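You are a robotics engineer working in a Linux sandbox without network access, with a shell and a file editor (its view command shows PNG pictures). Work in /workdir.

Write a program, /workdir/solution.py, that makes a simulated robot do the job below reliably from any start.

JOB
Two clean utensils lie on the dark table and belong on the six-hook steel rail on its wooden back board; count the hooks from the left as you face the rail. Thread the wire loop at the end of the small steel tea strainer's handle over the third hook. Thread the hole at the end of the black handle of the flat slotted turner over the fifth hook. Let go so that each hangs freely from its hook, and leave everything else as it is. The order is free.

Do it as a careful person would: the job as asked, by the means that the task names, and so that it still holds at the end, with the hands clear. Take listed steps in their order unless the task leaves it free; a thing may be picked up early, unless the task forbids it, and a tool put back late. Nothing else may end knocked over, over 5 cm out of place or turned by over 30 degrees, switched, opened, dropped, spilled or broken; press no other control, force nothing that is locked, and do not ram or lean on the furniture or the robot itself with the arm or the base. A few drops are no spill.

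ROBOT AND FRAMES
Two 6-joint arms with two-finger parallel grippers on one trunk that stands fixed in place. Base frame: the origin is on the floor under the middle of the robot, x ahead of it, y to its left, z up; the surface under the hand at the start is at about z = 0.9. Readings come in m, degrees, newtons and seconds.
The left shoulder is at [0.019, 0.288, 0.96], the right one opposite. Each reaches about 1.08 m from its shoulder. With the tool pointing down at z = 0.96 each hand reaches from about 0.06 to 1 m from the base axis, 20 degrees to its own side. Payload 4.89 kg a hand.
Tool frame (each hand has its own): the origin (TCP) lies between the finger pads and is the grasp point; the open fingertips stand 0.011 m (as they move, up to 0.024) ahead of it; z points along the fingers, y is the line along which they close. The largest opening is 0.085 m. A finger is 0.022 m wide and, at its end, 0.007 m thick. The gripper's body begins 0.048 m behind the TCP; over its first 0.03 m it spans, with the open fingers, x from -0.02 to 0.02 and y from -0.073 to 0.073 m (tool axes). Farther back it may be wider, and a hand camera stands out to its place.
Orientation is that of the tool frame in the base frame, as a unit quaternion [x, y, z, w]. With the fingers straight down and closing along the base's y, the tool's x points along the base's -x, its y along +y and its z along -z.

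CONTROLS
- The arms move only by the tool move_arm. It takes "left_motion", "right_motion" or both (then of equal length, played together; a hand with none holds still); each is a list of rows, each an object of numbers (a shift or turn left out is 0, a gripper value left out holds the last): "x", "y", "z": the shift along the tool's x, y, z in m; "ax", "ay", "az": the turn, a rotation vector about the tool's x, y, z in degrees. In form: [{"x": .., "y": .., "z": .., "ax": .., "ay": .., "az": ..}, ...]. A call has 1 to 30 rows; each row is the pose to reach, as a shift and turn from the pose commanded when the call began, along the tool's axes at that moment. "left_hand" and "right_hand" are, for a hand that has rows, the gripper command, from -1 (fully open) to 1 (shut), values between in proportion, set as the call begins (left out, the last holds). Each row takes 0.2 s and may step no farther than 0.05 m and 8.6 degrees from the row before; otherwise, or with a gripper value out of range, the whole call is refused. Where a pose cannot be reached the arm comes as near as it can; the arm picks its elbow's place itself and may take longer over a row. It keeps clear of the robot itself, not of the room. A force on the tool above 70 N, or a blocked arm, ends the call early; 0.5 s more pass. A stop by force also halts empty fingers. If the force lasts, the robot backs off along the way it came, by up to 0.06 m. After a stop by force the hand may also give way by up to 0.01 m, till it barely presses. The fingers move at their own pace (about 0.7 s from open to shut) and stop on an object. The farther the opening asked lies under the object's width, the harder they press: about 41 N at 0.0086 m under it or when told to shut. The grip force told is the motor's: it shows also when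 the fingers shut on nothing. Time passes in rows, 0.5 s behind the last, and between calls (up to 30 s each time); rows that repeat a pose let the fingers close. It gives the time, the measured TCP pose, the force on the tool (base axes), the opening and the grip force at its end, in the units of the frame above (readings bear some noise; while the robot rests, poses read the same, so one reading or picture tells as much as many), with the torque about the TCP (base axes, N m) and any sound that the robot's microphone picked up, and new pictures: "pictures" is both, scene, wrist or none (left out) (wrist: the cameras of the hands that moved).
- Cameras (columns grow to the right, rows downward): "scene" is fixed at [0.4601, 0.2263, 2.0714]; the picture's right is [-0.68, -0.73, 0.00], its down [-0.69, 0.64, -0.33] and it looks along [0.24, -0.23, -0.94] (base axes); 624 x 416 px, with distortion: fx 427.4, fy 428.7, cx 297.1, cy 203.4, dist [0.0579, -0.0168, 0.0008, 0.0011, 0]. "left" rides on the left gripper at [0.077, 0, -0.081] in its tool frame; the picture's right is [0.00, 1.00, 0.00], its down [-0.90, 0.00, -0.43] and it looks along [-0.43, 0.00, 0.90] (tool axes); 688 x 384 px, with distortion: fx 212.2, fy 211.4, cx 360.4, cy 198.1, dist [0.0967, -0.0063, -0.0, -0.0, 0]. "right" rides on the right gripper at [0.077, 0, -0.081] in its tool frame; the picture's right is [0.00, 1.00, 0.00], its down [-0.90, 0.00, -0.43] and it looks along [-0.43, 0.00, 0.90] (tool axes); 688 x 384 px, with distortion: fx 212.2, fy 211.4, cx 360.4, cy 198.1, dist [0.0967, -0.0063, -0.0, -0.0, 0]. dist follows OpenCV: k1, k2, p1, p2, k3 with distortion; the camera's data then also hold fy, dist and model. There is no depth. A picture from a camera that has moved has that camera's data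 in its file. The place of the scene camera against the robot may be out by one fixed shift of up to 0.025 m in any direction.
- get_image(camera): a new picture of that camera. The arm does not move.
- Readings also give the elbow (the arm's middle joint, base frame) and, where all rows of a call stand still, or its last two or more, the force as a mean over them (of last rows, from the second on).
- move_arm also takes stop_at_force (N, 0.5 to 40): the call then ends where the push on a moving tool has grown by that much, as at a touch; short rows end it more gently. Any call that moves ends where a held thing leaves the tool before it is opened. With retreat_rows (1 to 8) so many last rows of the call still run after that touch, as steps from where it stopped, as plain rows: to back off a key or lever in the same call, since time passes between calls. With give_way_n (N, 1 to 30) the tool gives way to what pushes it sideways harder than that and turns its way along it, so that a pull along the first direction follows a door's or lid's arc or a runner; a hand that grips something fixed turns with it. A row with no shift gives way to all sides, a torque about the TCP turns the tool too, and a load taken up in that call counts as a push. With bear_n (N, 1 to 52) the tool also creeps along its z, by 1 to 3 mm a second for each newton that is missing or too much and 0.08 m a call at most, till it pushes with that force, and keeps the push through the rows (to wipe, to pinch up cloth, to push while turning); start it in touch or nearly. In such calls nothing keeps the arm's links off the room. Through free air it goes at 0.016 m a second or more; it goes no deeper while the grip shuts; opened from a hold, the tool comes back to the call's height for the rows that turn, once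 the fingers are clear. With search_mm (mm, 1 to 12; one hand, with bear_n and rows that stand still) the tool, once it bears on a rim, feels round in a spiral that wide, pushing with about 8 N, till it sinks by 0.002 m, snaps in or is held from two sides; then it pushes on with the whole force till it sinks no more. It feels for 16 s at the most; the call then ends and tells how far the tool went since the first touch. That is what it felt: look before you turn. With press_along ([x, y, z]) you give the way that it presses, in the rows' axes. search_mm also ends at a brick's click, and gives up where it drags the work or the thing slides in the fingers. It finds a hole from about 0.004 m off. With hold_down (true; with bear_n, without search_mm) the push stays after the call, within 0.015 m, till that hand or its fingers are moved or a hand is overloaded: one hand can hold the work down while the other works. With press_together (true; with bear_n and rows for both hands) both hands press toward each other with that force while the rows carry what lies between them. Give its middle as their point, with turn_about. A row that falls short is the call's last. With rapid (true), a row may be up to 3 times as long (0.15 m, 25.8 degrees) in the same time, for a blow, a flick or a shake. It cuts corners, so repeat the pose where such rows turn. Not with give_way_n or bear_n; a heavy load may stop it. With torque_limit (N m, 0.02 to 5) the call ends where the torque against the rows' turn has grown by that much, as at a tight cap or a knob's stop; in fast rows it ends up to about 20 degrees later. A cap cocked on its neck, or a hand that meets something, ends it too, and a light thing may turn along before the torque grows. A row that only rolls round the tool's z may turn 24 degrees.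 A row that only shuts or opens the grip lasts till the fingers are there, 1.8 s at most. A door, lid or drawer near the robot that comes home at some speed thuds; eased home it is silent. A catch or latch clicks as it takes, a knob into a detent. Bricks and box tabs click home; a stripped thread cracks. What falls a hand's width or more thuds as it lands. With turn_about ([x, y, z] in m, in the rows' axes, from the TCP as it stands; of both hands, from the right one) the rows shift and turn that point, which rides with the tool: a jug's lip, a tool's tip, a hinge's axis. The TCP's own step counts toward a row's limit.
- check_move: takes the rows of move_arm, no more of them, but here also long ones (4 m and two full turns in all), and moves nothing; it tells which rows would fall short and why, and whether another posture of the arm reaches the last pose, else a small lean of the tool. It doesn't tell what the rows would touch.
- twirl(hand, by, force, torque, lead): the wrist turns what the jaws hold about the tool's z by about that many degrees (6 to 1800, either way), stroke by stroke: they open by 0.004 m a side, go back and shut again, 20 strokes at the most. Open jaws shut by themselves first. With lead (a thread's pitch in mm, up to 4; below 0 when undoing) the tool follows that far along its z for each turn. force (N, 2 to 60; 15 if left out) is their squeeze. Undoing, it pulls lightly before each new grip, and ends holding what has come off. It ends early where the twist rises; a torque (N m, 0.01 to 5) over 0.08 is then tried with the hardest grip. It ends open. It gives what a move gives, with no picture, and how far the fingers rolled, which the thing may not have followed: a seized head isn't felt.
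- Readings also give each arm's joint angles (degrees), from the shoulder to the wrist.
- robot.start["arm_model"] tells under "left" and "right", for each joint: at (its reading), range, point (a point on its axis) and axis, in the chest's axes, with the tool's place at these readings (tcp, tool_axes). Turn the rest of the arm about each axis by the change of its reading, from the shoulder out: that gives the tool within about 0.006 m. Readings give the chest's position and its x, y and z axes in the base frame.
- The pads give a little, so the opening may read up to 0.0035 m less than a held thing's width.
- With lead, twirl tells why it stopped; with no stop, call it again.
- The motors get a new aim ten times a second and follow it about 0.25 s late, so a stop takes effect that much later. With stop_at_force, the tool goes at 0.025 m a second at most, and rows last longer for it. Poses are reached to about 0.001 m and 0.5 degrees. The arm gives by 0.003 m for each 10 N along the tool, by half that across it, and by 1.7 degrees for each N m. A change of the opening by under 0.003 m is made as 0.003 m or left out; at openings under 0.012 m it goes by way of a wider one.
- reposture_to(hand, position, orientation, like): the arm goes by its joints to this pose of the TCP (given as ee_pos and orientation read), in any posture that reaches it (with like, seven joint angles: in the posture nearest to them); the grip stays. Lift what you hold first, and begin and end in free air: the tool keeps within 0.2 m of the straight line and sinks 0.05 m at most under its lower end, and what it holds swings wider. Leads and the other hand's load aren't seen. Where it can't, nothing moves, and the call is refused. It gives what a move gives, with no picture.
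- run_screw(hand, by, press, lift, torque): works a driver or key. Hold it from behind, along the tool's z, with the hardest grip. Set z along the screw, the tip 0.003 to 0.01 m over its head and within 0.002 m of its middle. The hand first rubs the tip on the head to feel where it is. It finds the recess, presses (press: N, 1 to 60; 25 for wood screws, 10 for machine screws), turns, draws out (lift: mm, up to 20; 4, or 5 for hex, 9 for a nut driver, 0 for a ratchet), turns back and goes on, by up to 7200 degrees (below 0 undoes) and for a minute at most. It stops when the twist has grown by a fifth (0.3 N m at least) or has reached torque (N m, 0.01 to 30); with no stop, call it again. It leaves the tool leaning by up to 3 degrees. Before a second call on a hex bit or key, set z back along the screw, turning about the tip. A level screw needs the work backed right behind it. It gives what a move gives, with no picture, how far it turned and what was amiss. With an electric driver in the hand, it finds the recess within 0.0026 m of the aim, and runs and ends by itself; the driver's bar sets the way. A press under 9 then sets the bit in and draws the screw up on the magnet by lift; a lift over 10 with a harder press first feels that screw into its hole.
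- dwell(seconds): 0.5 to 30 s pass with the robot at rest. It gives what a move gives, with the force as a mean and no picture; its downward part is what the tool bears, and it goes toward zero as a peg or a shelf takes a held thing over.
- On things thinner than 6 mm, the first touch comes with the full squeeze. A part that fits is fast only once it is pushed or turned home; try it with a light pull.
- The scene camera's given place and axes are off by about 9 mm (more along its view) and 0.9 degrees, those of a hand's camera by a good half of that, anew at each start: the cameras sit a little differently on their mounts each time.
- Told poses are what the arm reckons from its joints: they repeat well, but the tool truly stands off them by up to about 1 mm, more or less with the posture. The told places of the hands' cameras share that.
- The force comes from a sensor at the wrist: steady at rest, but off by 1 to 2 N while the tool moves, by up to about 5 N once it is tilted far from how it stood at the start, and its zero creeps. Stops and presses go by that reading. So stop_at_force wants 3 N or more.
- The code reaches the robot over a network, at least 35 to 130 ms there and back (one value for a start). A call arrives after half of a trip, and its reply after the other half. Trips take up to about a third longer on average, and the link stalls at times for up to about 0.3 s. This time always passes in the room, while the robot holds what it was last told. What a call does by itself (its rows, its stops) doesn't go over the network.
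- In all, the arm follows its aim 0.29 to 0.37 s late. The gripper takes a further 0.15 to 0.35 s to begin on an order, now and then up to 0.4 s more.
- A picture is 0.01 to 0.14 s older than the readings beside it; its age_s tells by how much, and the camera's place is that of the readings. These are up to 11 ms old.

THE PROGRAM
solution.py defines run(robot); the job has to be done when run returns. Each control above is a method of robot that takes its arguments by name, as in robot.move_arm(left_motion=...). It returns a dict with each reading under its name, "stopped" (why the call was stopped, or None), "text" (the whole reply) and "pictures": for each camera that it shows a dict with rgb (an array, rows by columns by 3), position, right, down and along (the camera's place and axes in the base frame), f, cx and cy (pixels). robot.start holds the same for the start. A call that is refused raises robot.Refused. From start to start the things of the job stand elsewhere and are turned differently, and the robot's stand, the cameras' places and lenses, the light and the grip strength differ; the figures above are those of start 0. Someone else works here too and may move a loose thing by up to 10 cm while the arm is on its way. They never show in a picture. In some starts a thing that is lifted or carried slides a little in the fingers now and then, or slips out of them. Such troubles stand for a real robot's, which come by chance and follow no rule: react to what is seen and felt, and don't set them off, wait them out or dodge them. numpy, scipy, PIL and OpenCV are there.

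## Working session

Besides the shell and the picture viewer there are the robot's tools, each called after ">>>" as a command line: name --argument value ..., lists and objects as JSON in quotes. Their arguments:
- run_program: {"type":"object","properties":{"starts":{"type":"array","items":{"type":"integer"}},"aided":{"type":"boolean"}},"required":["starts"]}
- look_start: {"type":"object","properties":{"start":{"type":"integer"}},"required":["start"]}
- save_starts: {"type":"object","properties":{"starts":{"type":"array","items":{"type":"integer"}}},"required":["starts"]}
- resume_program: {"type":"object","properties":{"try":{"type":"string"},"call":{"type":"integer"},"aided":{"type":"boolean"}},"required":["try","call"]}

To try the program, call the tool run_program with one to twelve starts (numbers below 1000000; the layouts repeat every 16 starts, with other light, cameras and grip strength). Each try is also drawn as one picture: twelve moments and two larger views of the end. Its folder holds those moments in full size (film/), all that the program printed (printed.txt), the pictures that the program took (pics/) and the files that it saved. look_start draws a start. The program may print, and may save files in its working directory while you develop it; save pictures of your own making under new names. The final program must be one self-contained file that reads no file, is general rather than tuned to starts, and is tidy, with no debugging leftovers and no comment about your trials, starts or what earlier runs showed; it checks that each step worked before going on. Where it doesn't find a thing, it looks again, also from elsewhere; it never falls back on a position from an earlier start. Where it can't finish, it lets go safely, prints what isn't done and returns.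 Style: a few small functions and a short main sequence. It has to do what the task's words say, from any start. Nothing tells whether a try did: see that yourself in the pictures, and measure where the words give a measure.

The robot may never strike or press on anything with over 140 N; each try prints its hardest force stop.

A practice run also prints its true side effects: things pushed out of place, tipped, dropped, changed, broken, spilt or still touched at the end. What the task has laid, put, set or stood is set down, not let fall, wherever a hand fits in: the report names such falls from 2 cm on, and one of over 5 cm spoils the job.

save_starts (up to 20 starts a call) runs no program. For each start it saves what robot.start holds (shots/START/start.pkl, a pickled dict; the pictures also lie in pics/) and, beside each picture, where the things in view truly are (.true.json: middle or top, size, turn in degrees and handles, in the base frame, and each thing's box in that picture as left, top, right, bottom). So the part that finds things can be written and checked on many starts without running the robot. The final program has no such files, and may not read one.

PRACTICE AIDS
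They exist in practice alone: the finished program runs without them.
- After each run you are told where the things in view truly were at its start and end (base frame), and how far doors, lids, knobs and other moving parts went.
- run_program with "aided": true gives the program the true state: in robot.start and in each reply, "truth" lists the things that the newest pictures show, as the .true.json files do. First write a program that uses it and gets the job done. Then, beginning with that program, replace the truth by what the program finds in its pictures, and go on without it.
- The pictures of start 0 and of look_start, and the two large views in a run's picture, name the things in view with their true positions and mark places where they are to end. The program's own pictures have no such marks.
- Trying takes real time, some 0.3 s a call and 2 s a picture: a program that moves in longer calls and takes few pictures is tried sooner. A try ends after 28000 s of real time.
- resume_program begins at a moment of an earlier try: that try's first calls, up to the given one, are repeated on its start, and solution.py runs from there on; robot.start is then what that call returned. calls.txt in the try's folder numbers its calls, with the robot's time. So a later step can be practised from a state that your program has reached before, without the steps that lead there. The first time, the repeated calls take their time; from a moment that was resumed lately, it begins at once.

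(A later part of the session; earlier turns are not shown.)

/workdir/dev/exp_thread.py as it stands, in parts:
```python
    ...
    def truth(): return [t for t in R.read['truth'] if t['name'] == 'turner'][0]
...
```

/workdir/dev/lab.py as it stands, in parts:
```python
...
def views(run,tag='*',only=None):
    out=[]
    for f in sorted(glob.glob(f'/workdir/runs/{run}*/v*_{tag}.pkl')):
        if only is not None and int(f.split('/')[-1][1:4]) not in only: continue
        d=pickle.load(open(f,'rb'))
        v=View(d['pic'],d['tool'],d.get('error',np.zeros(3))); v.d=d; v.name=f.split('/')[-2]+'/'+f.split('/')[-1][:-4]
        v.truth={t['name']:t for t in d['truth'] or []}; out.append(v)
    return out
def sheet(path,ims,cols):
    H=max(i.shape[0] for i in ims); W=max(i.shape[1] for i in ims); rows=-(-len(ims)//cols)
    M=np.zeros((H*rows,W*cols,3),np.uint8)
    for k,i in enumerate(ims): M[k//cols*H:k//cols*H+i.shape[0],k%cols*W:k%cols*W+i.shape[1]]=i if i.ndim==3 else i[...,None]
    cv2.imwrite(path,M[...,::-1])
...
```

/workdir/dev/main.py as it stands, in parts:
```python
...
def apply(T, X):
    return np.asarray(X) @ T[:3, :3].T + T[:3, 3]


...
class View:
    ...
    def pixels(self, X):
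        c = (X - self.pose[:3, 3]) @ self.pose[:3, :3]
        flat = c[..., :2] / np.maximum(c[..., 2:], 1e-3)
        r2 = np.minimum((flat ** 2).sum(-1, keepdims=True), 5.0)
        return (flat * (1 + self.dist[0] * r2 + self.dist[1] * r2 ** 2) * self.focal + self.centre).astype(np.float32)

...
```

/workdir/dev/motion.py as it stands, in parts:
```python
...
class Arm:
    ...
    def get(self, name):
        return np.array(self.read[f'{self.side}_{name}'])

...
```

>>> run_program --starts '[1,6,7,8,9,10,11,12]' --aided true

```text
start 1: the program ran to its end; ended at 879 s after 484 calls; force stops 0; side effects: none; picture: runs/022_start1/film.png
truly, at the start (base frame, m): tea strainer middle [0.294, -0.087, 0.924], turned -148.0 degrees; third utensil rail hook top [0.81, 0.154, 1.365], turned -87.0 degrees; turner middle [0.374, 0.282, 0.91], turned -45.0 degrees; fifth utensil rail hook top [0.821, -0.046, 1.365], turned -87.0 degrees; vinegar bottle cap middle [0.381, -0.35, 1.043], turned -79.0 degrees; topping jar clasp middle [0.771, -0.18, 1.621], turned to 0.0 degrees (shut 0.0, open 100.0)
truly, at the end (base frame, m): tea strainer middle [0.326, -0.028, 0.924], turned -69.0 degrees; third utensil rail hook top [0.81, 0.154, 1.365], turned -87.0 degrees; turner middle [0.823, -0.046, 1.206], turned 11.0 degrees; fifth utensil rail hook top [0.821, -0.046, 1.365], turned -87.0 degrees; dressing jar lid middle [0.362, -0.222, 0.984], turned -97.0 degrees; dressing mixer head middle [0.686, -0.604, 1.22], slid to 0.0 (shut 0.0, open 0.128); dressing jar middle [0.362, -0.222, 0.944], turned -97.0 degrees; oil bottle cap middle [0.387, -0.46, 1.063], turned -85.0 degrees; beet dressing pump knob middle [0.801, -0.157,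 1.157], slid to -0.0 (shut 0.0, open 0.04); tomato middle [0.719, 0.046, 0.926]; vinegar bottle cap middle [0.381, -0.35, 1.043], turned -79.0 degrees; beet dressing pump middle [0.701, -0.163, 1.003], turned -87.0 degrees; tomato middle [0.713, 0.146, 0.926]; vinegar bottle middle [0.381, -0.35, 0.974], turned -79.0 degrees; dressing mixer spindle middle [0.67, -0.605, 1.085], turned to 0.0 degrees (shut 0.0, open 360.0); vinaigrette pump knob middle [0.812, -0.347, 1.157], slid to -0.0 (shut 0.0, open 0.04)
truly, parts that move: topping jar clasp turns from 0 (shut) to 100 (open) degrees: 0 at the start, 0 to 0 on the way, 0 at the end; dressing mixer head slides from 0 (shut) to 128 (open) mm: 0 at the start, 0 to 0 on the way, 0 at the end; dressing mixer spindle turns from 0 (shut) to 360 (open) degrees: 0 at the start, 0 to 0 on the way, 0 at the end; vinaigrette pump knob slides from 0 (shut) to 40 (open) mm: -0 at the start, -0 to -0 on the way, -0 at the end; topping jar clasp turns from 0 (shut) to 100 (open) degrees: 0 at the start, 0 to 0 on the way, 0 at the end; topping jar clasp turns from 0 (shut) to 100 (open) degrees: 0 at the start, 0 to 0 on the way, 0 at the end; topping jar clasp turns from 0 (shut) to 100 (open) degrees: 0 at the start, 0 to 0 on the way, 0 at the end; topping jar lid turns from 0 (shut) to 125 (open) degrees: -0 at the start, -0 to -0 on the way, -0 at the end
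Setback with the tea strainer: the fingers missed it.
Setback with the tea strainer: it was not found on the table.
Setback with the tea strainer: it was not found on the table.
Setback with the tea strainer: it was not found on the table.
Setback with the tea strainer: it was not found on the table.
threaded 24 steps, entry maxF [2.1 0.3 0.7]; maxF [3.3 0.9 1.9] give [ 0.4 -0.3 1. ] pull [-0.1 -0.1 -1. ]
Setback with the tea strainer: it was not found on the table.
Setback with the tea strainer: it was not found on the table.
Setback with the tea strainer: it was not found on the table.
Setback with the tea strainer: it was not found on the table.
Setback with the tea strainer: it was not found on the table.
Not done: the tea strainer does not hang on hook 3.

start 6: the program ran to its end; ended at 464 s after 257 calls; force stops 0; side effects: none; picture: runs/022_start6/film.png
truly, at the start (base frame, m): tea strainer middle [0.473, 0.079, 0.924], turned -117.0 degrees; third utensil rail hook top [0.864, 0.141, 1.365], turned -90.0 degrees; turner middle [0.634, 0.097, 0.91], turned 85.0 degrees; fifth utensil rail hook top [0.865, -0.059, 1.365], turned -90.0 degrees; vinegar bottle cap middle [0.409, -0.339, 1.043], turned -82.0 degrees
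truly, at the end (base frame, m): tea strainer middle [0.854, 0.142, 1.274], turned -1.0 degrees; third utensil rail hook top [0.864, 0.141, 1.365], turned -90.0 degrees; turner middle [0.867, -0.059, 1.206], turned 2.0 degrees; fifth utensil rail hook top [0.865, -0.059, 1.365], turned -90.0 degrees; oil bottle cap middle [0.409, -0.449, 1.063], turned -88.0 degrees; dressing mixer head middle [0.699, -0.609, 1.22], slid to 0.0 (shut 0.0, open 0.128); vinegar bottle cap middle [0.409, -0.339, 1.043], turned -82.0 degrees; tomato middle [0.767, 0.139, 0.926]; tomato middle [0.766, 0.233, 0.926]; bread roll middle [0.662, 0.391, 0.923]; tomato middle [0.767, 0.039, 0.926]; dressing mixer spindle middle [0.684, -0.609, 1.085], turned to 0.0 degrees (shut 0.0, open 360.0); oil bottle middle [0.409, -0.449, 0.984], turned -88.0 degrees; dressing jar lid middle [0.399, -0.209, 0.984], turned -99.0 degrees; slotted spoon middle [0.865, 0.241, 1.207], turned 173.0 degrees; vinegar bottle middle [0.409, -0.339, 0.974], turned -82.0 degrees
truly, parts that move: dressing mixer head slides from 0 (shut) to 128 (open) mm: 0 at the start, 0 to 0 on the way, 0 at the end; dressing mixer spindle turns from 0 (shut) to 360 (open) degrees: 0 at the start, 0 to 0 on the way, 0 at the end; vinaigrette pump knob slides from 0 (shut) to 40 (open) mm: -0 at the start, -0 to -0 on the way, -0 at the end; topping jar clasp turns from 0 (shut) to 100 (open) degrees: 0 at the start, 0 to 0 on the way, 0 at the end; topping jar lid turns from 0 (shut) to 125 (open) degrees: -0 at the start, -0 to -0 on the way, -0 at the end; topping jar clasp turns from 0 (shut) to 100 (open) degrees: 0 at the start, 0 to 0 on the way, 0 at the end; topping jar clasp turns from 0 (shut) to 100 (open) degrees: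 0 at the start, 0 to 0 on the way, 0 at the end; topping jar clasp turns from 0 (shut) to 100 (open) degrees: 0 at the start, 0 to 0 on the way, 0 at the end
Setback with the tea strainer: the fingers missed it.
Setback with the tea strainer: it slipped out of the fingers.
Setback with the tea strainer: it slipped out of the fingers.
threaded 24 steps, entry maxF [0.9 0.4 0.9]; maxF [1. 0.4 0.9] give [-0. 0. -0.] pull [-3.5 0.1 -1.8]
Setback with the slotted turner: it slipped out of the fingers.
threaded 24 steps, entry maxF [0.3 0.6 0.5]; maxF [3. 1.1 2.1] give [-0.2 -0.4 2. ] pull [-0.8 -0.9 -0.5]

start 7: the program ran to its end; ended at 567 s after 304 calls; force stops 0; side effects: none; picture: runs/022_start7/film.png
truly, at the start (base frame, m): tea strainer middle [0.444, 0.114, 0.924], turned 77.0 degrees; third utensil rail hook top [0.869, 0.035, 1.365], turned -96.0 degrees; turner middle [0.568, 0.089, 0.91], turned 84.0 degrees; fifth utensil rail hook top [0.847, -0.164, 1.365], turned -96.0 degrees
truly, at the end (base frame, m): tea strainer middle [0.86, 0.036, 1.274], turned -11.0 degrees; third utensil rail hook top [0.869, 0.035, 1.365], turned -96.0 degrees; turner middle [0.85, -0.164, 1.206], turned -10.0 degrees; fifth utensil rail hook top [0.847, -0.164, 1.365], turned -96.0 degrees; oil bottle cap middle [0.35, -0.5, 1.063], turned -95.0 degrees; dressing mixer head middle [0.621, -0.692, 1.22], slid to 0.0 (shut 0.0, open 0.128); vinegar bottle cap middle [0.362, -0.391, 1.043], turned -89.0 degrees; bread roll middle [0.696, 0.306, 0.923]; vinaigrette pump knob middle [0.787, -0.459, 1.157], slid to -0.0 (shut 0.0, open 0.04); tomato middle [0.782, 0.136, 0.926]; tomato middle [0.772, 0.043, 0.926]; dressing mixer spindle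 middle [0.605, -0.69, 1.085], turned to 0.0 degrees (shut 0.0, open 360.0); slotted spoon middle [0.881, 0.134, 1.207], turned 166.0 degrees; tomato middle [0.761, -0.056, 0.926]; oil bottle middle [0.35, -0.5, 0.984], turned -95.0 degrees; vinegar bottle middle [0.362, -0.391, 0.974], turned -89.0 degrees
truly, parts that move: dressing mixer head slides from 0 (shut) to 128 (open) mm: 0 at the start, 0 to 0 on the way, 0 at the end; vinaigrette pump knob slides from 0 (shut) to 40 (open) mm: -0 at the start, -0 to -0 on the way, -0 at the end; dressing mixer spindle turns from 0 (shut) to 360 (open) degrees: 0 at the start, 0 to 0 on the way, 0 at the end; beet dressing pump knob slides from 0 (shut) to 40 (open) mm: -0 at the start, -0 to -0 on the way, -0 at the end; topping jar clasp turns from 0 (shut) to 100 (open) degrees: 0 at the start, 0 to 0 on the way, 0 at the end; topping jar lid turns from 0 (shut) to 125 (open) degrees: -0 at the start, -0 to -0 on the way, -0 at the end; topping jar clasp turns from 0 (shut) to 100 (open) degrees: 0 at the start, 0 to 0 on the way, 0 at the end; topping jar clasp turns from 0 (shut) to 100 (open) degrees: 0 at the start, 0 to 0 on the way, 0 at the end
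Setback with the tea strainer: its eye does not show.
Setback with the tea strainer: it slid too far in the fingers.
Setback with the tea strainer: the fingers missed it.
Setback with the tea strainer: its eye does not show.
not threaded 9 steps, entry maxF [5.8 0.8 3.2]; maxF [5.8 0.8 3.2] give [ 0.1 -0.1 0.1]
threaded 24 steps, entry maxF [2.1 0.5 2. ]; maxF [2.2 0.8 2.6] give [ 1.7 0.2 -2.1] pull [-1.4 0.4 -1.4]
threaded 24 steps, entry maxF [0.6 0.9 1.7]; maxF [2.2 0.9 1.7] give [-0.1 -0.1 0.4] pull [-0.9 -0.8 -1.1]

start 8: the program ran to its end; ended at 422 s after 222 calls; force stops 0; side effects: none; picture: runs/022_start8/film.png
truly, at the start (base frame, m): tea strainer middle [0.411, 0.165, 0.924], turned 67.0 degrees; third utensil rail hook top [0.851, 0.046, 1.365], turned -93.0 degrees; turner middle [0.533, 0.058, 0.91], turned 84.0 degrees; fifth utensil rail hook top [0.84, -0.154, 1.365], turned -93.0 degrees; topping jar middle [0.832, -0.112, 1.581], turned -93.0 degrees; topping jar middle [0.822, -0.285, 1.581], turned -93.0 degrees; flax rusk middle [0.835, -0.109, 1.566], turned -40.0 degrees; flax rusk middle [0.833, -0.112, 1.583], turned -162.0 degrees
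truly, at the end (base frame, m): tea strainer middle [0.838, 0.046, 1.274], turned -10.0 degrees; third utensil rail hook top [0.851, 0.046, 1.365], turned -93.0 degrees; turner middle [0.843, -0.154, 1.206], turned 5.0 degrees; fifth utensil rail hook top [0.84, -0.154, 1.365], turned -93.0 degrees; oil bottle cap middle [0.365, -0.52, 1.063], turned -91.0 degrees; bread roll middle [0.662, 0.306, 0.923]; vinegar bottle cap middle [0.371, -0.41, 1.043], turned -85.0 degrees; dressing mixer head middle [0.647, -0.695, 1.22], slid to 0.0 (shut 0.0, open 0.128); tomato middle [0.758, 0.142, 0.926]; tomato middle [0.753, 0.048, 0.926]; vinaigrette pump knob middle [0.799, -0.452, 1.157], slid to -0.0 (shut 0.0, open 0.04); slotted spoon middle [0.856, 0.145, 1.207], turned 170.0 degrees; tomato middle [0.748, -0.052, 0.926]; bread roll middle [0.788, 0.299, 0.923]; dressing mixer spindle middle [0.631, -0.694, 1.085], turned to 0.0 degrees (shut 0.0, open 360.0); vinegar bottle middle [0.371, -0.41, 0.974], turned -85.0 degrees
truly, parts that move: dressing mixer head slides from 0 (shut) to 128 (open) mm: 0 at the start, 0 to 0 on the way, 0 at the end; vinaigrette pump knob slides from 0 (shut) to 40 (open) mm: -0 at the start, -0 to -0 on the way, -0 at the end; dressing mixer spindle turns from 0 (shut) to 360 (open) degrees: 0 at the start, 0 to 0 on the way, 0 at the end; beet dressing pump knob slides from 0 (shut) to 40 (open) mm: -0 at the start, -0 to -0 on the way, -0 at the end; topping jar clasp turns from 0 (shut) to 100 (open) degrees: 0 at the start, 0 to 0 on the way, 0 at the end; topping jar clasp turns from 0 (shut) to 100 (open) degrees: 0 at the start, 0 to 0 on the way, 0 at the end; topping jar lid turns from 0 (shut) to 125 (open) degrees: -0 at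 the start, -0 to -0 on the way, -0 at the end; topping jar clasp turns from 0 (shut) to 100 (open) degrees: 0 at the start, 0 to 0 on the way, 0 at the end
threaded 24 steps, entry maxF [0.7 0.7 0.9]; maxF [3.2 0.9 2.1] give [ 0.5 -0.1 0.1] pull [-4.9 0.6 -1.1]
Setback with the slotted turner: the fingers missed it.
Setback with the slotted turner: it slipped out of the fingers.
Setback with the slotted turner: it slipped out of the fingers.
threaded 24 steps, entry maxF [0.4 0.3 0.4]; maxF [3.7 1. 2. ] give [ 0.3 -0.2 1.1] pull [-0.5 -0.4 -0.6]

start 9: the program ran to its end; ended at 502 s after 262 calls; force stops 0; side effects: none; picture: runs/022_start9/film.png
truly, at the start (base frame, m): tea strainer middle [0.584, -0.039, 0.924], turned 124.0 degrees; third utensil rail hook top [0.886, 0.06, 1.365], turned -94.0 degrees; turner middle [0.524, 0.299, 0.91], turned -81.0 degrees; fifth utensil rail hook top [0.872, -0.14, 1.365], turned -94.0 degrees
truly, at the end (base frame, m): tea strainer middle [0.875, 0.061, 1.274], turned 0.0 degrees; third utensil rail hook top [0.886, 0.06, 1.365], turned -94.0 degrees; turner middle [0.876, -0.141, 1.206], turned -23.0 degrees; fifth utensil rail hook top [0.872, -0.14, 1.365], turned -94.0 degrees; oil bottle cap middle [0.391, -0.497, 1.063], turned -92.0 degrees; vinegar bottle cap middle [0.398, -0.388, 1.043], turned -86.0 degrees; dressing mixer head middle [0.669, -0.677, 1.22], slid to 0.0 (shut 0.0, open 0.128); bread roll middle [0.701, 0.323, 0.923]; tomato middle [0.794, 0.158, 0.926]; tomato middle [0.788, 0.064, 0.926]; vinaigrette pump knob middle [0.826, -0.437, 1.157], slid to -0.0 (shut 0.0, open 0.04); oil bottle middle [0.391, -0.497, 0.984], turned -92.0 degrees; vinegar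 bottle middle [0.398, -0.388, 0.974], turned -86.0 degrees; dressing mixer spindle middle [0.654, -0.676, 1.085], turned to 0.0 degrees (shut 0.0, open 360.0); dressing jar lid middle [0.397, -0.257, 0.984], turned -103.0 degrees; tomato middle [0.782, -0.036, 0.926]
truly, parts that move: dressing mixer head slides from 0 (shut) to 128 (open) mm: 0 at the start, 0 to 0 on the way, 0 at the end; vinaigrette pump knob slides from 0 (shut) to 40 (open) mm: -0 at the start, -0 to -0 on the way, -0 at the end; dressing mixer spindle turns from 0 (shut) to 360 (open) degrees: 0 at the start, 0 to 0 on the way, 0 at the end; beet dressing pump knob slides from 0 (shut) to 40 (open) mm: -0 at the start, -0 to -0 on the way, -0 at the end; topping jar clasp turns from 0 (shut) to 100 (open) degrees: 0 at the start, 0 to 0 on the way, 0 at the end; topping jar clasp turns from 0 (shut) to 100 (open) degrees: 0 at the start, 0 to 0 on the way, 0 at the end; topping jar lid turns from 0 (shut) to 125 (open) degrees: -0 at the start, -0 to -0 on the way, -0 at the end; topping jar clasp turns from 0 (shut) to 100 (open) degrees: 0 at the start, 0 to 0 on the way, 0 at the end
Setback with the tea strainer: it slipped out of the fingers.
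threaded 24 steps, entry maxF [0.7 0.6 0.7]; maxF [0.8 1.4 1.1] give [0. 0.1 0. ] pull [-5.5 0.4 -1.4]
Setback with the slotted turner: it slipped out of the fingers.
Setback with the slotted turner: it slipped out of the fingers.
Setback with the slotted turner: it slipped out of the fingers.
threaded 24 steps, entry maxF [0.5 0.4 0.5]; maxF [1.3 1.1 0.7] give [ 0. -0. 0.] pull [-2. -0.5 -1.6]

start 10: the program ran to its end; ended at 442 s after 233 calls; force stops 0; side effects: none; picture: runs/022_start10/film.png
truly, at the start (base frame, m): tea strainer middle [0.426, -0.098, 0.924], turned -24.0 degrees; third utensil rail hook top [0.873, 0.091, 1.365], turned -96.0 degrees; turner middle [0.511, 0.19, 0.91], turned -76.0 degrees; fifth utensil rail hook top [0.853, -0.108, 1.365], turned -96.0 degrees
truly, at the end (base frame, m): tea strainer middle [0.862, 0.093, 1.274], turned -14.0 degrees; third utensil rail hook top [0.873, 0.091, 1.365], turned -96.0 degrees; turner middle [0.855, -0.108, 1.206], turned -1.0 degrees; fifth utensil rail hook top [0.853, -0.108, 1.365], turned -96.0 degrees; dressing mixer head middle [0.633, -0.638, 1.22], slid to 0.0 (shut 0.0, open 0.128); oil bottle cap middle [0.36, -0.45, 1.063], turned -94.0 degrees; vinegar bottle cap middle [0.371, -0.341, 1.043], turned -88.0 degrees; dressing mixer spindle middle [0.617, -0.637, 1.085], turned to 0.0 degrees (shut 0.0, open 360.0); tomato middle [0.775, 0.099, 0.926]; bread roll middle [0.696, 0.36, 0.923]; vinaigrette pump knob middle [0.797, -0.404, 1.157], slid to -0.0 (shut 0.0, open 0.04); tomato middle [0.784, 0.192, 0.926]; tomato middle [0.766, -0.001, 0.926]; chia rusk middle [0.812, -0.406, 1.549], turned 130.0 degrees; poppy rusk middle [0.791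, -0.577, 1.549], turned -32.0 degrees; chia rusk middle [0.814, -0.407, 1.566], turned -109.0 degrees
truly, parts that move: dressing mixer head slides from 0 (shut) to 128 (open) mm: 0 at the start, 0 to 0 on the way, 0 at the end; dressing mixer spindle turns from 0 (shut) to 360 (open) degrees: 0 at the start, 0 to 0 on the way, 0 at the end; vinaigrette pump knob slides from 0 (shut) to 40 (open) mm: -0 at the start, -0 to -0 on the way, -0 at the end; topping jar clasp turns from 0 (shut) to 100 (open) degrees: 0 at the start, 0 to 0 on the way, 0 at the end; topping jar clasp turns from 0 (shut) to 100 (open) degrees: 0 at the start, 0 to 0 on the way, 0 at the end; topping jar lid turns from 0 (shut) to 125 (open) degrees: -0 at the start, -0 to -0 on the way, -0 at the end; topping jar clasp turns from 0 (shut) to 100 (open) degrees: 0 at the start, 0 to 0 on the way, 0 at the end; topping jar clasp turns from 0 (shut) to 100 (open) degrees: 0 at the start, 0 to 0 on the way, 0 at the end
Setback with the tea strainer: it slid too far in the fingers.
Setback with the tea strainer: it slid too far in the fingers.
threaded 24 steps, entry maxF [0.3 0.4 0.4]; maxF [0.8 0.8 0.4] give [0. 0. 0.] pull [-4.3 -0.2 -1.8]
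threaded 24 steps, entry maxF [0.3 0.3 0.4]; maxF [2.4 0.5 1.6] give [-0. -0.1 0.4] pull [-0. 0.1 -0.8]

start 11: the program ran to its end; ended at 863 s after 480 calls; force stops 0; side effects: none; picture: runs/022_start11/film.png
truly, at the start (base frame, m): tea strainer middle [0.39, -0.009, 0.924], turned -125.0 degrees; third utensil rail hook top [0.882, 0.07, 1.365], turned -97.0 degrees; turner middle [0.532, 0.306, 0.91], turned -83.0 degrees; fifth utensil rail hook top [0.859, -0.128, 1.365], turned -97.0 degrees; topping jar clasp middle [0.786, -0.252, 1.621], turned to 0.0 degrees (shut 0.0, open 100.0); topping jar clasp middle [0.807, -0.08, 1.621], turned to 0.0 degrees (shut 0.0, open 100.0); cress rusk middle [0.832, -0.255, 1.549], turned -142.0 degrees; cress rusk middle [0.832, -0.255, 1.566], turned 70.0 degrees; topping jar middle [0.832, -0.257, 1.581], turned -97.0 degrees; topping jar middle [0.853, -0.085, 1.581], turned -97.0 degrees; flax rusk middle [0.856, -0.083, 1.566], turned -44.0 degrees; cress rusk middle [0.833, -0.256, 1.583], turned 47.0 degrees; flax rusk middle [0.854, -0.086, 1.583], turned -166.0 degrees; topping jar lid middle [0.832, -0.257, 1.633], turned to -0.0 degrees (shut 0.0, open 125.0); topping jar lid middle [0.853, -0.085, 1.633], turned to -0.0 degrees (shut 0.0, open 125.0)
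truly, at the end (base frame, m): tea strainer middle [0.459, 0.017, 0.924], turned 152.0 degrees; third utensil rail hook top [0.882, 0.07, 1.365], turned -97.0 degrees; turner middle [0.862, -0.129, 1.206], turned -19.0 degrees; fifth utensil rail hook top [0.859, -0.128, 1.365], turned -97.0 degrees; dressing jar lid middle [0.379, -0.224, 0.984], turned -106.0 degrees; dressing jar middle [0.379, -0.224, 0.944], turned -106.0 degrees; dressing mixer head middle [0.631, -0.656, 1.22], slid to 0.0 (shut 0.0, open 0.128); oil bottle cap middle [0.361, -0.464, 1.063], turned -95.0 degrees; vinegar bottle cap middle [0.374, -0.354, 1.043], turned -89.0 degrees; tomato middle [0.773, -0.021, 0.926]; beet dressing pump knob middle [0.82, -0.235, 1.157], slid to -0.0 (shut 0.0, open 0.04); vinaigrette pump knob middle [0.799, -0.423, 1.157], slid to -0.0 (shut 0.0, open 0.04); dressing mixer spindle middle [0.616, -0.654, 1.085], turned to 0.0 degrees (shut 0.0, open 360.0); vinegar bottle middle [0.374, -0.354, 0.974], turned -89.0 degrees; tomato middle [0.784, 0.079, 0.926]; beet dressing pump middle [0.721, -0.223, 1.003], turned -97.0 degrees
truly, parts that move: topping jar clasp turns from 0 (shut) to 100 (open) degrees: 0 at the start, 0 to 0 on the way, 0 at the end; topping jar clasp turns from 0 (shut) to 100 (open) degrees: 0 at the start, 0 to 0 on the way, 0 at the end; topping jar lid turns from 0 (shut) to 125 (open) degrees: -0 at the start, -0 to -0 on the way, -0 at the end; topping jar lid turns from 0 (shut) to 125 (open) degrees: -0 at the start, -0 to -0 on the way, -0 at the end; dressing mixer head slides from 0 (shut) to 128 (open) mm: 0 at the start, 0 to 0 on the way, 0 at the end; vinaigrette pump knob slides from 0 (shut) to 40 (open) mm: -0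 at the start, -0 to -0 on the way, -0 at the end; dressing mixer spindle turns from 0 (shut) to 360 (open) degrees: 0 at the start, 0 to 0 on the way, 0 at the end; topping jar clasp turns from 0 (shut) to 100 (open) degrees: 0 at the start, 0 to 0 on the way, 0 at the end
Setback with the tea strainer: the fingers missed it.
Setback with the tea strainer: it was not found on the table.
Setback with the tea strainer: it was not found on the table.
Setback with the tea strainer: it was not found on the table.
Setback with the tea strainer: it was not found on the table.
threaded 24 steps, entry maxF [0.6 0.5 0.4]; maxF [1.5 1.3 1. ] give [-0.1 -0.1 -0.2] pull [-1.4 1.2 -1.6]
Setback with the tea strainer: it was not found on the table.
Setback with the tea strainer: it was not found on the table.
Setback with the tea strainer: it was not found on the table.
Setback with the tea strainer: it was not found on the table.
Setback with the tea strainer: it was not found on the table.
Not done: the tea strainer does not hang on hook 3.

start 12: the program ran to its end; ended at 384 s after 224 calls; force stops 0; side effects: none; picture: runs/022_start12/film.png
truly, at the start (base frame, m): tea strainer middle [0.387, 0.264, 0.924], turned 138.0 degrees; third utensil rail hook top [0.797, 0.253, 1.365], turned -83.0 degrees; turner middle [0.541, 0.221, 0.91], turned -82.0 degrees; fifth utensil rail hook top [0.821, 0.055, 1.365], turned -83.0 degrees; vinegar bottle cap middle [0.402, -0.279, 1.043], turned -75.0 degrees; oil bottle cap middle [0.415, -0.388, 1.063], turned -81.0 degrees; vinegar bottle middle [0.402, -0.279, 0.974], turned -75.0 degrees; oil bottle middle [0.415, -0.388, 0.984], turned -81.0 degrees; dressing jar lid middle [0.376, -0.151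, 0.984], turned -92.0 degrees; dressing mixer head middle [0.723, -0.511, 1.22], slid to 0.0 (shut 0.0, open 0.128); vinaigrette pump knob middle [0.831, -0.246, 1.157], slid to -0.0 (shut 0.0, open 0.04); dressing mixer spindle middle [0.708, -0.513, 1.085], turned to 0.0 degrees (shut 0.0, open 360.0); dressing jar middle [0.376, -0.151, 0.944], turned -92.0 degrees; beet dressing pump knob middle [0.808, -0.058, 1.157], slid to -0.0 (shut 0.0, open 0.04); vinaigrette pump middle [0.732, -0.258, 1.003], turned -83.0 degrees; mixing cup middle [0.435, -0.547, 0.953], turned 97.0 degrees
truly, at the end (base frame, m): tea strainer middle [0.785, 0.252, 1.274], turned 2.0 degrees; third utensil rail hook top [0.797, 0.253, 1.365], turned -83.0 degrees; turner middle [0.824, 0.055, 1.206], turned 0.0 degrees; fifth utensil rail hook top [0.821, 0.055, 1.365], turned -83.0 degrees; dressing mixer head middle [0.723, -0.511, 1.22], slid to 0.0 (shut 0.0, open 0.128); oil bottle cap middle [0.415, -0.388, 1.063], turned -81.0 degrees; tomato middle [0.713, 0.139, 0.926]; tomato middle [0.7, 0.239, 0.926]; vinegar bottle cap middle [0.402, -0.279, 1.043], turned -75.0 degrees; tomato middle [0.688, 0.332, 0.926]; dressing jar lid middle [0.376, -0.151, 0.984], turned -92.0 degrees; dressing mixer spindle middle [0.708, -0.513, 1.085], turned to 0.0 degrees (shut 0.0, open 360.0); slotted spoon middle [0.785, 0.352, 1.207], turned 180.0 degrees; dressing jar middle [0.376, -0.151, 0.944], turned -92.0 degrees; beet dressing pump knob middle [0.808, -0.058, 1.157], slid to -0.0 (shut 0.0, open 0.04); oil bottle middle [0.415, -0.388, 0.984], turned -81.0 degrees
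truly, parts that move: dressing mixer head slides from 0 (shut) to 128 (open) mm: 0 at the start, 0 to 0 on the way, 0 at the end; vinaigrette pump knob slides from 0 (shut) to 40 (open) mm: -0 at the start, -0 to -0 on the way, -0 at the end; dressing mixer spindle turns from 0 (shut) to 360 (open) degrees: 0 at the start, 0 to 0 on the way, 0 at the end; beet dressing pump knob slides from 0 (shut) to 40 (open) mm: -0 at the start, -0 to -0 on the way, -0 at the end; topping jar clasp turns from 0 (shut) to 100 (open) degrees: 0 at the start, 0 to 0 on the way, 0 at the end; topping jar clasp turns from 0 (shut) to 100 (open) degrees: 0 at the start, 0 to 0 on the way, 0 at the end; topping jar lid turns from 0 (shut) to 125 (open) degrees: -0 at the start, -0 to -0 on the way, -0 at the end; topping jar clasp turns from 0 (shut) to 100 (open) degrees: 0 at the start, 0 to 0 on the way, 0 at the end
Setback with the tea strainer: it slipped out of the fingers.
Setback with the tea strainer: it slipped out of the fingers.
not threaded 6 steps, entry maxF [0.4 0.7 1.5]; maxF [0.4 0.7 1.5] give [ 0.1 0. -0.2]
threaded 24 steps, entry maxF [0.9 0.7 0.5]; maxF [0.9 0.7 1.9] give [ 0.4 0. -0.1] pull [-5.2 -0.6 -2.1]
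threaded 24 steps, entry maxF [1.1 1. 1. ]; maxF [1.1 1. 1.4] give [ 0.2 -0. -0.2] pull [-0.8 -0.6 -1.5]
```

```bash
cd /workdir; for s in 1 11; do echo == $s; grep -v trace runs/022_start$s/notes.txt | cut -c1-150 | head -34; done
```

```text
== 1
pads [ 4.7 -3.4 -0.7] 1.22
rail [ 0. -3.4 0.2 0. 0. -0.6] 0.67 [-2 65 32 68 66 80 75 -3]
hook [-0.6 0.7 -0.8] 0.93
hangs [ 13.8 8.9 7.8 -178.6 3.6 -3.4] 0.02
hangs [ 1.3 17. 0. -178.5 1.6 -1.9] 0.03
hangs [ -4.2 8.4 -9.8 -20.1 -0.2 5. ] 0.03
spot [-0.6 -0.7 1.8 -3.9 -4.3 2.1] 0.49
spot [-1.1 -1.5 -1.3 -2. 1.6 -0.2] 0.76
spot [-0.7 2.9 -2.3 0.7 1.5 0.6] 0.89
touch 11.65 31.1 [1. 0.9 0.7]
width 0.0 [1.1 0.6 0.5]
spot [241.3 -72.6 39.8 8.9 1.6 34.7] 0.37
spot [ 238.8 -73.9 42.7 -164.2 -57.1 -11.5] 0.45
spot [-376.3 -349.7 -70.9 -108.5 122.3 -19.7] 0.31
spot [ 148.1 -355.8 12.9 33.8 -1.5 -165.5] 0.25
spot [243.5 -74.7 25.1 -4. 6.3 33.1] 0.42
spot [ 53.3 -364.3 1.3 -0.8 2.3 15.5] 0.33
spot [ 215.6 -99.9 30.5 -167.4 -42.9 -6. ] 0.4
spot [ 241.1 -72.4 40. -168.1 -54.2 -5.3] 0.38
spot [235.2 -84.9 35.6 -0.5 5. 23.7] 0.45
spot [-373.5 -352.5 -66.9 -110.2 121.4 -21.6] 0.31
spot [ 147.4 -355.8 14. 32.5 -1.9 -165.8] 0.26
spot [243.2 -74.7 24.5 -2.8 7.1 33.2] 0.42
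spot [ 53. -364.7 -3.2 -0.8 3.7 15.7] 0.34
spot [ 213.8 -100.3 31.3 -166.5 -41.6 -4. ] 0.4
spot [222.6 -88.5 34.7 21.7 10.9 29. ] 0.39
spot [234.3 -86.9 34.5 -0.6 6. 22.3] 0.45
spot [-375.2 -351.9 -69.2 -110.6 121.3 -21.8] 0.3
spot [ 148.6 -357.6 13.6 32.3 0.4 -165.4] 0.23
spot [243.3 -74.9 24.2 -4.4 6.2 33.2] 0.42
spot [ -85.9 -456.9 -27.1 35.1 -3.4 -154.2] 0.32
spot [ 216.1 -101.1 29.2 -167.2 -42.4 -5.3] 0.39
spot [241.7 -72.5 39.6 10.6 3.2 34.2] 0.37
spot [235.6 -82.6 37.1 0.1 4.5 24.3] 0.43
== 11
pads [-0.5 -1.5 -0.5] 1.24
rail [ 0.3 -1.7 3.9 0. 0. 0.4] 0.65 [17 52 17 62 63 76 82 -1]
hook [-0.6 0.2 0. ] 0.97
hangs [-0.7 11.5 -9.1 20.6 1.1 -0. ] 0.05
hangs [-2.9 11.5 -6.7 -1.3 -0.2 5.9] 0.03
hangs [21.5 4.5 7.9 0.7 -6. 5.2] 0.04
spot [ -0.1 -3.5 3.2 176.6 0. 1.4] 1.01
spot [-0.9 -1.2 -1.9 0.3 1.4 0.1] 0.98
touch 17.6 37.4 [-0.4 0. -0.8]
width 0.0 [-0.3 0.1 -0.9]
spot [-142.2 447.6 -32.5 84.6 148.7 -2.4] 0.26
spot [ 7.7 -2. 0.6 3.7 -2.8 -3.2] 0.32
spot [-94.6 324.7 -34.5 -15.9 4.9 109.7] 0.38
spot [ 4.2 -1.8 -1.9 -169.1 -15.1 -12.4] 0.42
spot [-89.7 335. -25.6 -13.5 7.5 103.6] 0.46
spot [ -76.4 266.5 -35.2 -124.5 81.8 -27.2] 0.36
spot [ -87.7 301.4 -15.6 -105.1 -145.6 4.9] 0.43
spot [-108.1 358.9 -23.3 -134.7 109.7 -10.1] 0.24
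spot [ 1.7 -1.6 -8.6 2.7 0.5 -2.6] 0.32
spot [252.8 275.3 37.7 -15.4 3.8 72.5] 0.39
spot [ 4.8 -5.2 -5.5 9.5 -2.4 4.2] 0.41
spot [-91.3 334.8 -24.1 -13.1 9.4 102.7] 0.46
spot [-101.6 326.2 -50.7 -29. -8.6 113.2] 0.33
spot [-86.3 297.1 -15. 106.4 143.9 -7.7] 0.42
spot [-144.3 445.6 -30.8 80.2 151.6 5.5] 0.23
spot [ 4.3 -3. 3.1 6.4 -3.2 -3.3] 0.33
spot [-95.1 327.8 -39.4 -15.1 4.6 110.5] 0.38
spot [ 4.8 -4.9 -5. -172.7 -9.9 -8.3] 0.4
spot [-88.1 335.4 -27.4 -14.6 8.2 102.4] 0.46
spot [-96.9 313.7 -41.2 81.8 126.6 42.1] 0.38
spot [ -88.7 299.9 -13. -103.6 -144.3 6.6] 0.45
spot [-144.1 446.9 -32. 81.2 149.4 2.8] 0.24
spot [-0.1 -1. -9.8 3.5 1.5 -2.3] 0.33
spot [-93.7 327.8 -43.9 -18.9 3.7 109.6] 0.39
```

```bash
cd /workdir; for s in 7 10; do echo == $s; grep -v -E 'trace|^spot' runs/022_start$s/notes.txt | cut -c1-150; done; grep -h -E '^hangs|lost' runs/022_start{6,8,9,12}/notes.txt | cut -c1-100
```

```text
== 7
pads [0.6 1.2 3.3] 1.07
rail [-1.3 -1.5 -0.5 0. 0. -0.3] 0.66 [30 49 18 74 79 81 67 -2]
hook [-0.5 2.8 1.1] 0.96
hangs [19.4 5.3 5.2 -0.1 -7.4 -2.5] 0.04
hangs [ 48.3 -2.9 10.4 -21.9 8.6 -1.4] -0.01
hangs [41.8 4.5 9.1 -2.4 4. 2.9] 0.02
touch 4.26 24.4 [-0.2 0.3 1.5]
width 17.6 [-0.4 0.7 2.2]
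eye [-1.6 2.2 1.8] 1.0 slid [-1.9 1. 0.8 -4. ]
eye [-26.9 4.3 -6.3] 0.51 slid [-27.5 1.1 -8.4 -9.9]
touch 4.36 24.5 [ 0. -0.6 0.8]
width 17.9 [0.1 1. 1.9]
eye [-0.4 2.2 1.6] 0.97 slid [-1.3 1. 0.6 -4. ]
eye [-38.5 4.7 -11.5] 0.6 slid [-38.6 0.5 -13.4 7.7]
touch 3.99 24.3 [ 0.1 0. -0.1]
width 0.0 [0.2 0.8 0.6]
touch 3.81 24.2 [-0.3 0.3 0.6]
width 17.6 [-0.7 0.4 1.7]
eye [-0.3 1.3 1.5] 0.99 slid [-0.5 0.9 -0.7 -1.7]
eye [-0.4 3.6 -2.1] 0.51 slid [-0.4 0.8 -3.5 4.4]
touch 3.45 24.3 [-0.4 0.2 0.1]
width 17.9 [-1.5 -0.1 2. ]
eye [0.2 1.9 1.2] 0.95 slid [-0. 1. -3.1 1.8]
eye [-0.3 1.7 -0.3] 0.6 slid [-0.9 1.1 -3.5 2.4]
eye [ 1.5 3.6 -2.4] 0.73 slid [ 1. 1.3 -5.6 9. ]
eye [ 1.1 4.3 -2.8] 0.58 slid [ 0.2 -0.2 -1.6 4.5]
not threaded 9 steps, entry maxF [5.8 0.8 3.2]; maxF [5.8 0.8 3.2] give [ 0.1 -0.1 0.1]
eye [-1.3 1.7 2.9] 0.96 slid [-1.7 0.8 0. -4.6]
eye [-3. 0.4 6.8] 0.66 slid [ -3.7 0.9 3.6 -13.9]
eye [ 0.7 2.8 -0.8] 0.89 slid [ 0.3 1.3 -3.9 9.5]
eye [-0.4 3.7 0.7] 0.75 slid [ -1.4 -0.2 1.4 -10.1]
threaded 24 steps, entry maxF [2.1 0.5 2. ]; maxF [2.2 0.8 2.6] give [ 1.7 0.2 -2.1] pull [-1.4 0.4 -1.4]
hangs [ 0.1 0.9 10.4 -2.1 0.7 0.2] 1.11
hook [1.6 3. 0.1] 0.91
hangs [ -6.1 -17.8 -2.6 179.2 0.5 0.4] 0.03
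hangs [ -1.9 -5.6 9.3 -178.6 -3.7 -2.1] 0.02
hangs [ 22.1 6. 11.6 -43.3 1.3 5.1] -0.02
touch 13.54 25.8 [0.1 0.6 1.5]
width 8.7 [-0.2 1.1 0.8]
eye [-0.3 3.8 4.5] 1.29 slid [-1. 1.5 1. -2.3]
eye [-0.4 2.8 4.8] 1.26 slid [-0.8 1.8 0.8 -2.9]
eye [-0.5 3.3 4.9] 1.23 slid [-0.4 1.4 0.5 -2.9]
eye [-0.7 2.7 4.5] 1.23 slid [-0.1 0. 0.3 -0.7]
threaded 24 steps, entry maxF [0.6 0.9 1.7]; maxF [2.2 0.9 1.7] give [-0.1 -0.1 0.4] pull [-0.9 -0.8 -1.1]
hangs [ 2.9 2.5 7.9 -1.1 -2.2 0.5] 1.01
== 10
pads [-5.7 -0.1 5.6] 1.27
rail [-0.7 -2.3 -0.5 0. 0. -0.2] 0.67 [ 9 59 23 69 57 80 80 -3]
hook [-1.5 0.8 0.1] 0.95
hangs [15.7 7.4 -2.7 -0.2 -5.4 11.7] 0.04
hangs [22.5 4.9 7.9 1.3 -5.9 1.7] 0.03
hangs [27.5 4.9 8.2 -1.7 -3.6 4.4] 0.03
touch 3.93 23.9 [-0.1 -0.2 0.8]
width 17.7 [-0.5 -0.3 2.1]
eye [-0.9 -0.6 1.2] 1.08 slid [ 0.2 0.2 1.7 -4.5]
eye [0.3 0. 0.6] 0.71 slid [ 1.2 -0.2 0.4 3.1]
eye [-27.2 1.9 -8.7] 0.59 slid [-25.9 0. -9.5 1.2]
touch 4.46 23.8 [0. 0. 0.8]
width 17.7 [ 0.4 -0.6 1. ]
eye [-0.5 0.7 2.1] 1.06 slid [-0.8 0.1 2.4 -5.8]
eye [-39.8 2.3 -12.4] 0.64 slid [-39. 0.2 -13.1 -0.4]
touch 4.4 23.8 [0. 0. 0.2]
width 17.7 [-0.9 0.7 1. ]
eye [-0.8 0.2 2.9] 1.06 slid [-0.8 0.3 2.5 -7.6]
eye [-0.4 -0.2 0.6] 0.72 slid [-1. -0.1 1.5 -2.4]
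eye [-0. -0.8 0.3] 0.82 slid [ 0.1 0.1 -0.2 2.9]
eye [ 0. -0.1 -2.4] 0.61 slid [-0.2 0.1 -0.7 2.3]
threaded 24 steps, entry maxF [0.3 0.4 0.4]; maxF [0.8 0.8 0.4] give [0. 0. 0.] pull [-4.3 -0.2 -1.8]
hangs [ -0.1 2.1 10.3 178.4 0.1 -2. ] 1.04
hook [-1.9 1.4 0.4] 0.96
hangs [ -9.6 -13.5 11.7 0.5 1.8 1. ] 0.03
hangs [ -6. -11.1 -8. 179.8 3.2 3.5] 0.01
hangs [ 11.7 10.9 7.3 -38.7 -1.4 -5.6] -0.05
touch 12.64 25.3 [-0.5 0. 1.3]
width 8.7 [-0.4 -0.2 0.9]
eye [-0.2 -0. 3.2] 1.32 slid [ 0.2 0.3 -1.9 -2.2]
eye [0. 0.3 2.1] 1.22 slid [ 0.5 0.2 -1.9 -3.2]
eye [1.1 0.6 2.1] 1.25 slid [ 0.7 0.8 -2.3 -3.1]
eye [ 1. -0.3 0.9] 1.31 slid [ 0.1 -0.2 0.2 -0.6]
threaded 24 steps, entry maxF [0.3 0.3 0.4]; maxF [2.4 0.5 1.6] give [-0. -0.1 0.4] pull [-0. 0.1 -0.8]
hangs [ 2.3 1. 5.6 -1.6 -1.8 -0.2] 0.97
hangs [ -4. 8.9 -8.8 -40.9 -0.5 -3.9] 0.04
hangs [ 13.5 -11.5 8.2 -0.7 3.9 -6.3] 0.06
hangs [ 25.3 -14. 7.1 20.3 0.1 -7.7] 0.01
! lost 132.8 [ 50.3 4. 103. ] 0.0
! lost 165.2 [ 50.1 4. 100.7] 0.0
hangs [ 0.1 -0.5 9.8 -1.4 1.7 -0.9] 0.99
hangs [ 3. -8.8 -2.2 -40.8 3.8 2.2] 0.03
hangs [ -5.3 -5. 11.4 179.6 2.3 -0.5] 0.03
hangs [ 4.7 -0.4 3.1 -40.2 1.5 3.7] 0.01
! lost 350.0 [ 51.4 7.4 110.8] 0.0
hangs [ 3.3 -0.7 8.2 -1.5 -1.9 -0.4] 0.94
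hangs [18.3 8.2 8. -0.6 -5.7 13.4] 0.05
hangs [ 15.2 -10.7 7.9 20.2 4.9 -2.9] 0.03
hangs [29.9 0.9 7.6 0.7 -2.3 -4. ] 0.01
hangs [ -1.2 -0.1 10.8 178.8 1. -3.2] 1.06
hangs [ 0.5 2.7 14.5 -41.4 1.2 4. ] -0.01
hangs [ -7.4 -10.1 7.5 -19.4 -0.1 1.8] 0.02
hangs [ 31.5 0.1 16.6 -41.9 -1.4 -5. ] -0.02
! lost 266.2 [47.9 11.4 98.8] 0.0
! lost 310.3 [ 47.7 10.7 103. ] 0.0
hangs [ 1.6 -0.8 8.5 -0.5 -2. 0.1] 1.01
hangs [ 16.8 6.5 3.8 -20.5 -5.6 12.5] 0.04
hangs [ -2.1 14.4 -6.9 -179.8 -7.9 1.2] 0.02
hangs [ 50.8 6. 5.4 -1.9 -11.5 4.1] 0.04
! lost 111.2 [ 59.3 -5.5 101.8] 0.0
hangs [ 0.2 -1.4 10.5 -1.8 1.7 -1.1] 1.08
hangs [ 11.5 5.7 11.9 -39.6 -0. 0.8] -0.04
hangs [ -8.5 -11.8 10.2 -178.4 -9.1 0.8] 0.01
hangs [ 10.5 9.6 8.7 -38.6 1. -3. ] -0.04
! lost 310.7 [ 51.6 14.7 110.6] 0.0
! lost 351.9 [ 50.7 16.6 100.7] 0.0
! lost 391.7 [50.6 16.5 97.3] 0.0
hangs [ 2.8 0. 5.7 -1.4 -2. 0.4] 0.99
hangs [ 15.3 7.5 8.9 -179.5 -5.2 4.5] 0.02
hangs [27. -3.6 -2.3 2.2 0.2 2.5] 0.02
hangs [ 42.8 1.7 5.6 -28.4 6.2 6.3] 0.03
! lost 91.0 [ 40.2 25.1 100.9] 0.0
! lost 130.3 [ 42.6 23.2 101.1] 0.0
hangs [ -1.1 0.9 10.6 180. 1.5 -2.3] 1.08
hangs [ 9.1 6.3 11.4 -38.6 0.2 1.4] -0.02
hangs [ -17.2 -12.3 3.4 -178.9 -2.4 -2.4] 0.03
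hangs [ 11.8 11.1 7.5 -39. 0. 0.1] -0.03
hangs [ 0.4 0.9 -7.6 -2.6 0.1 0.7] 0.98
```

```bash
cd /workdir/dev; sed -i "s#/workdir/runs/{run}\*/v#/workdir/runs/{run}/v#" lab.py; python3 - <<'E'
from lab import *
ims=[]
for run,ns in (('022_start1',(13,15,18,19)),('022_start11',(11,13,14,16))):
    for v in views(run,only=ns):
        print(v.name,v.d['time'],v.truth.get('tea strainer'))
        ims.append(v.rgb)
sheet('/workdir/view/a.png',ims,2)
ims=[]
for run in ('022_start7','022_start10'):
    V=views(run,'line_up')
    for v in V[:6]:
        p=v.pixels(apply(v.tool,[[0.06,0,0.031]]))[0].astype(int)
        ims.append(cv2.resize(v.rgb[p[1]-45:p[1]+115,p[0]-40:p[0]+40],None,fx=3,fy=3,interpolation=cv2.INTER_CUBIC))
sheet('/workdir/view/b.png',ims,6)
E
```

```text
022_start1/v013_spot 76.0 {'name': 'tea strainer', 'centre': [0.294, -0.087, 0.924], 'size': [0.184, 0.065, 0.047], 'yaw': -148.0, 'tilt': 0, 'foot_top_z': [0.9, 0.947], 'handles': [[0.328, -0.065, 0.914]]}
022_start1/v015_spot 88.4 {'name': 'tea strainer', 'centre': [0.294, -0.087, 0.924], 'size': [0.184, 0.065, 0.047], 'yaw': -148.0, 'tilt': 0, 'foot_top_z': [0.9, 0.947], 'handles': [[0.328, -0.065, 0.914]]}
022_start1/v018_spot 121.6 {'name': 'tea strainer', 'centre': [0.326, -0.028, 0.924], 'size': [0.184, 0.065, 0.047], 'yaw': -69.0, 'tilt': 77, 'foot_top_z': [0.876, 0.973], 'handles': [[0.32, 0.012, 0.917]]}
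022_start1/v019_spot 123.5 {'name': 'tea strainer', 'centre': [0.326, -0.028, 0.924], 'size': [0.184, 0.065, 0.047], 'yaw': -69.0, 'tilt': 77, 'foot_top_z': [0.876, 0.973], 'handles': [[0.32, 0.012, 0.917]]}
022_start11/v011_spot 66.5 {'name': 'tea strainer', 'centre': [0.39, -0.009, 0.924], 'size': [0.184, 0.065, 0.047], 'yaw': -125.0, 'tilt': 0, 'foot_top_z': [0.9, 0.947], 'handles': [[0.414, 0.024, 0.914]]}
022_start11/v013_spot 78.0 {'name': 'tea strainer', 'centre': [0.39, -0.009, 0.924], 'size': [0.184, 0.065, 0.047], 'yaw': -125.0, 'tilt': 0, 'foot_top_z': [0.9, 0.947], 'handles': [[0.414, 0.024, 0.914]]}
022_start11/v014_spot 100.5 {'name': 'tea strainer', 'centre': [0.459, 0.017, 0.924], 'size': [0.184, 0.065, 0.047], 'yaw': 152.0, 'tilt': 77, 'foot_top_z': [0.876, 0.973], 'handles': [[0.498, 0.006, 0.917]]}
022_start11/v016_spot 108.6 {'name': 'tea strainer', 'centre': [0.459, 0.017, 0.924], 'size': [0.184, 0.065, 0.047], 'yaw': 152.0, 'tilt': 77, 'foot_top_z': [0.876, 0.973], 'handles': [[0.498, 0.006, 0.917]]}
```

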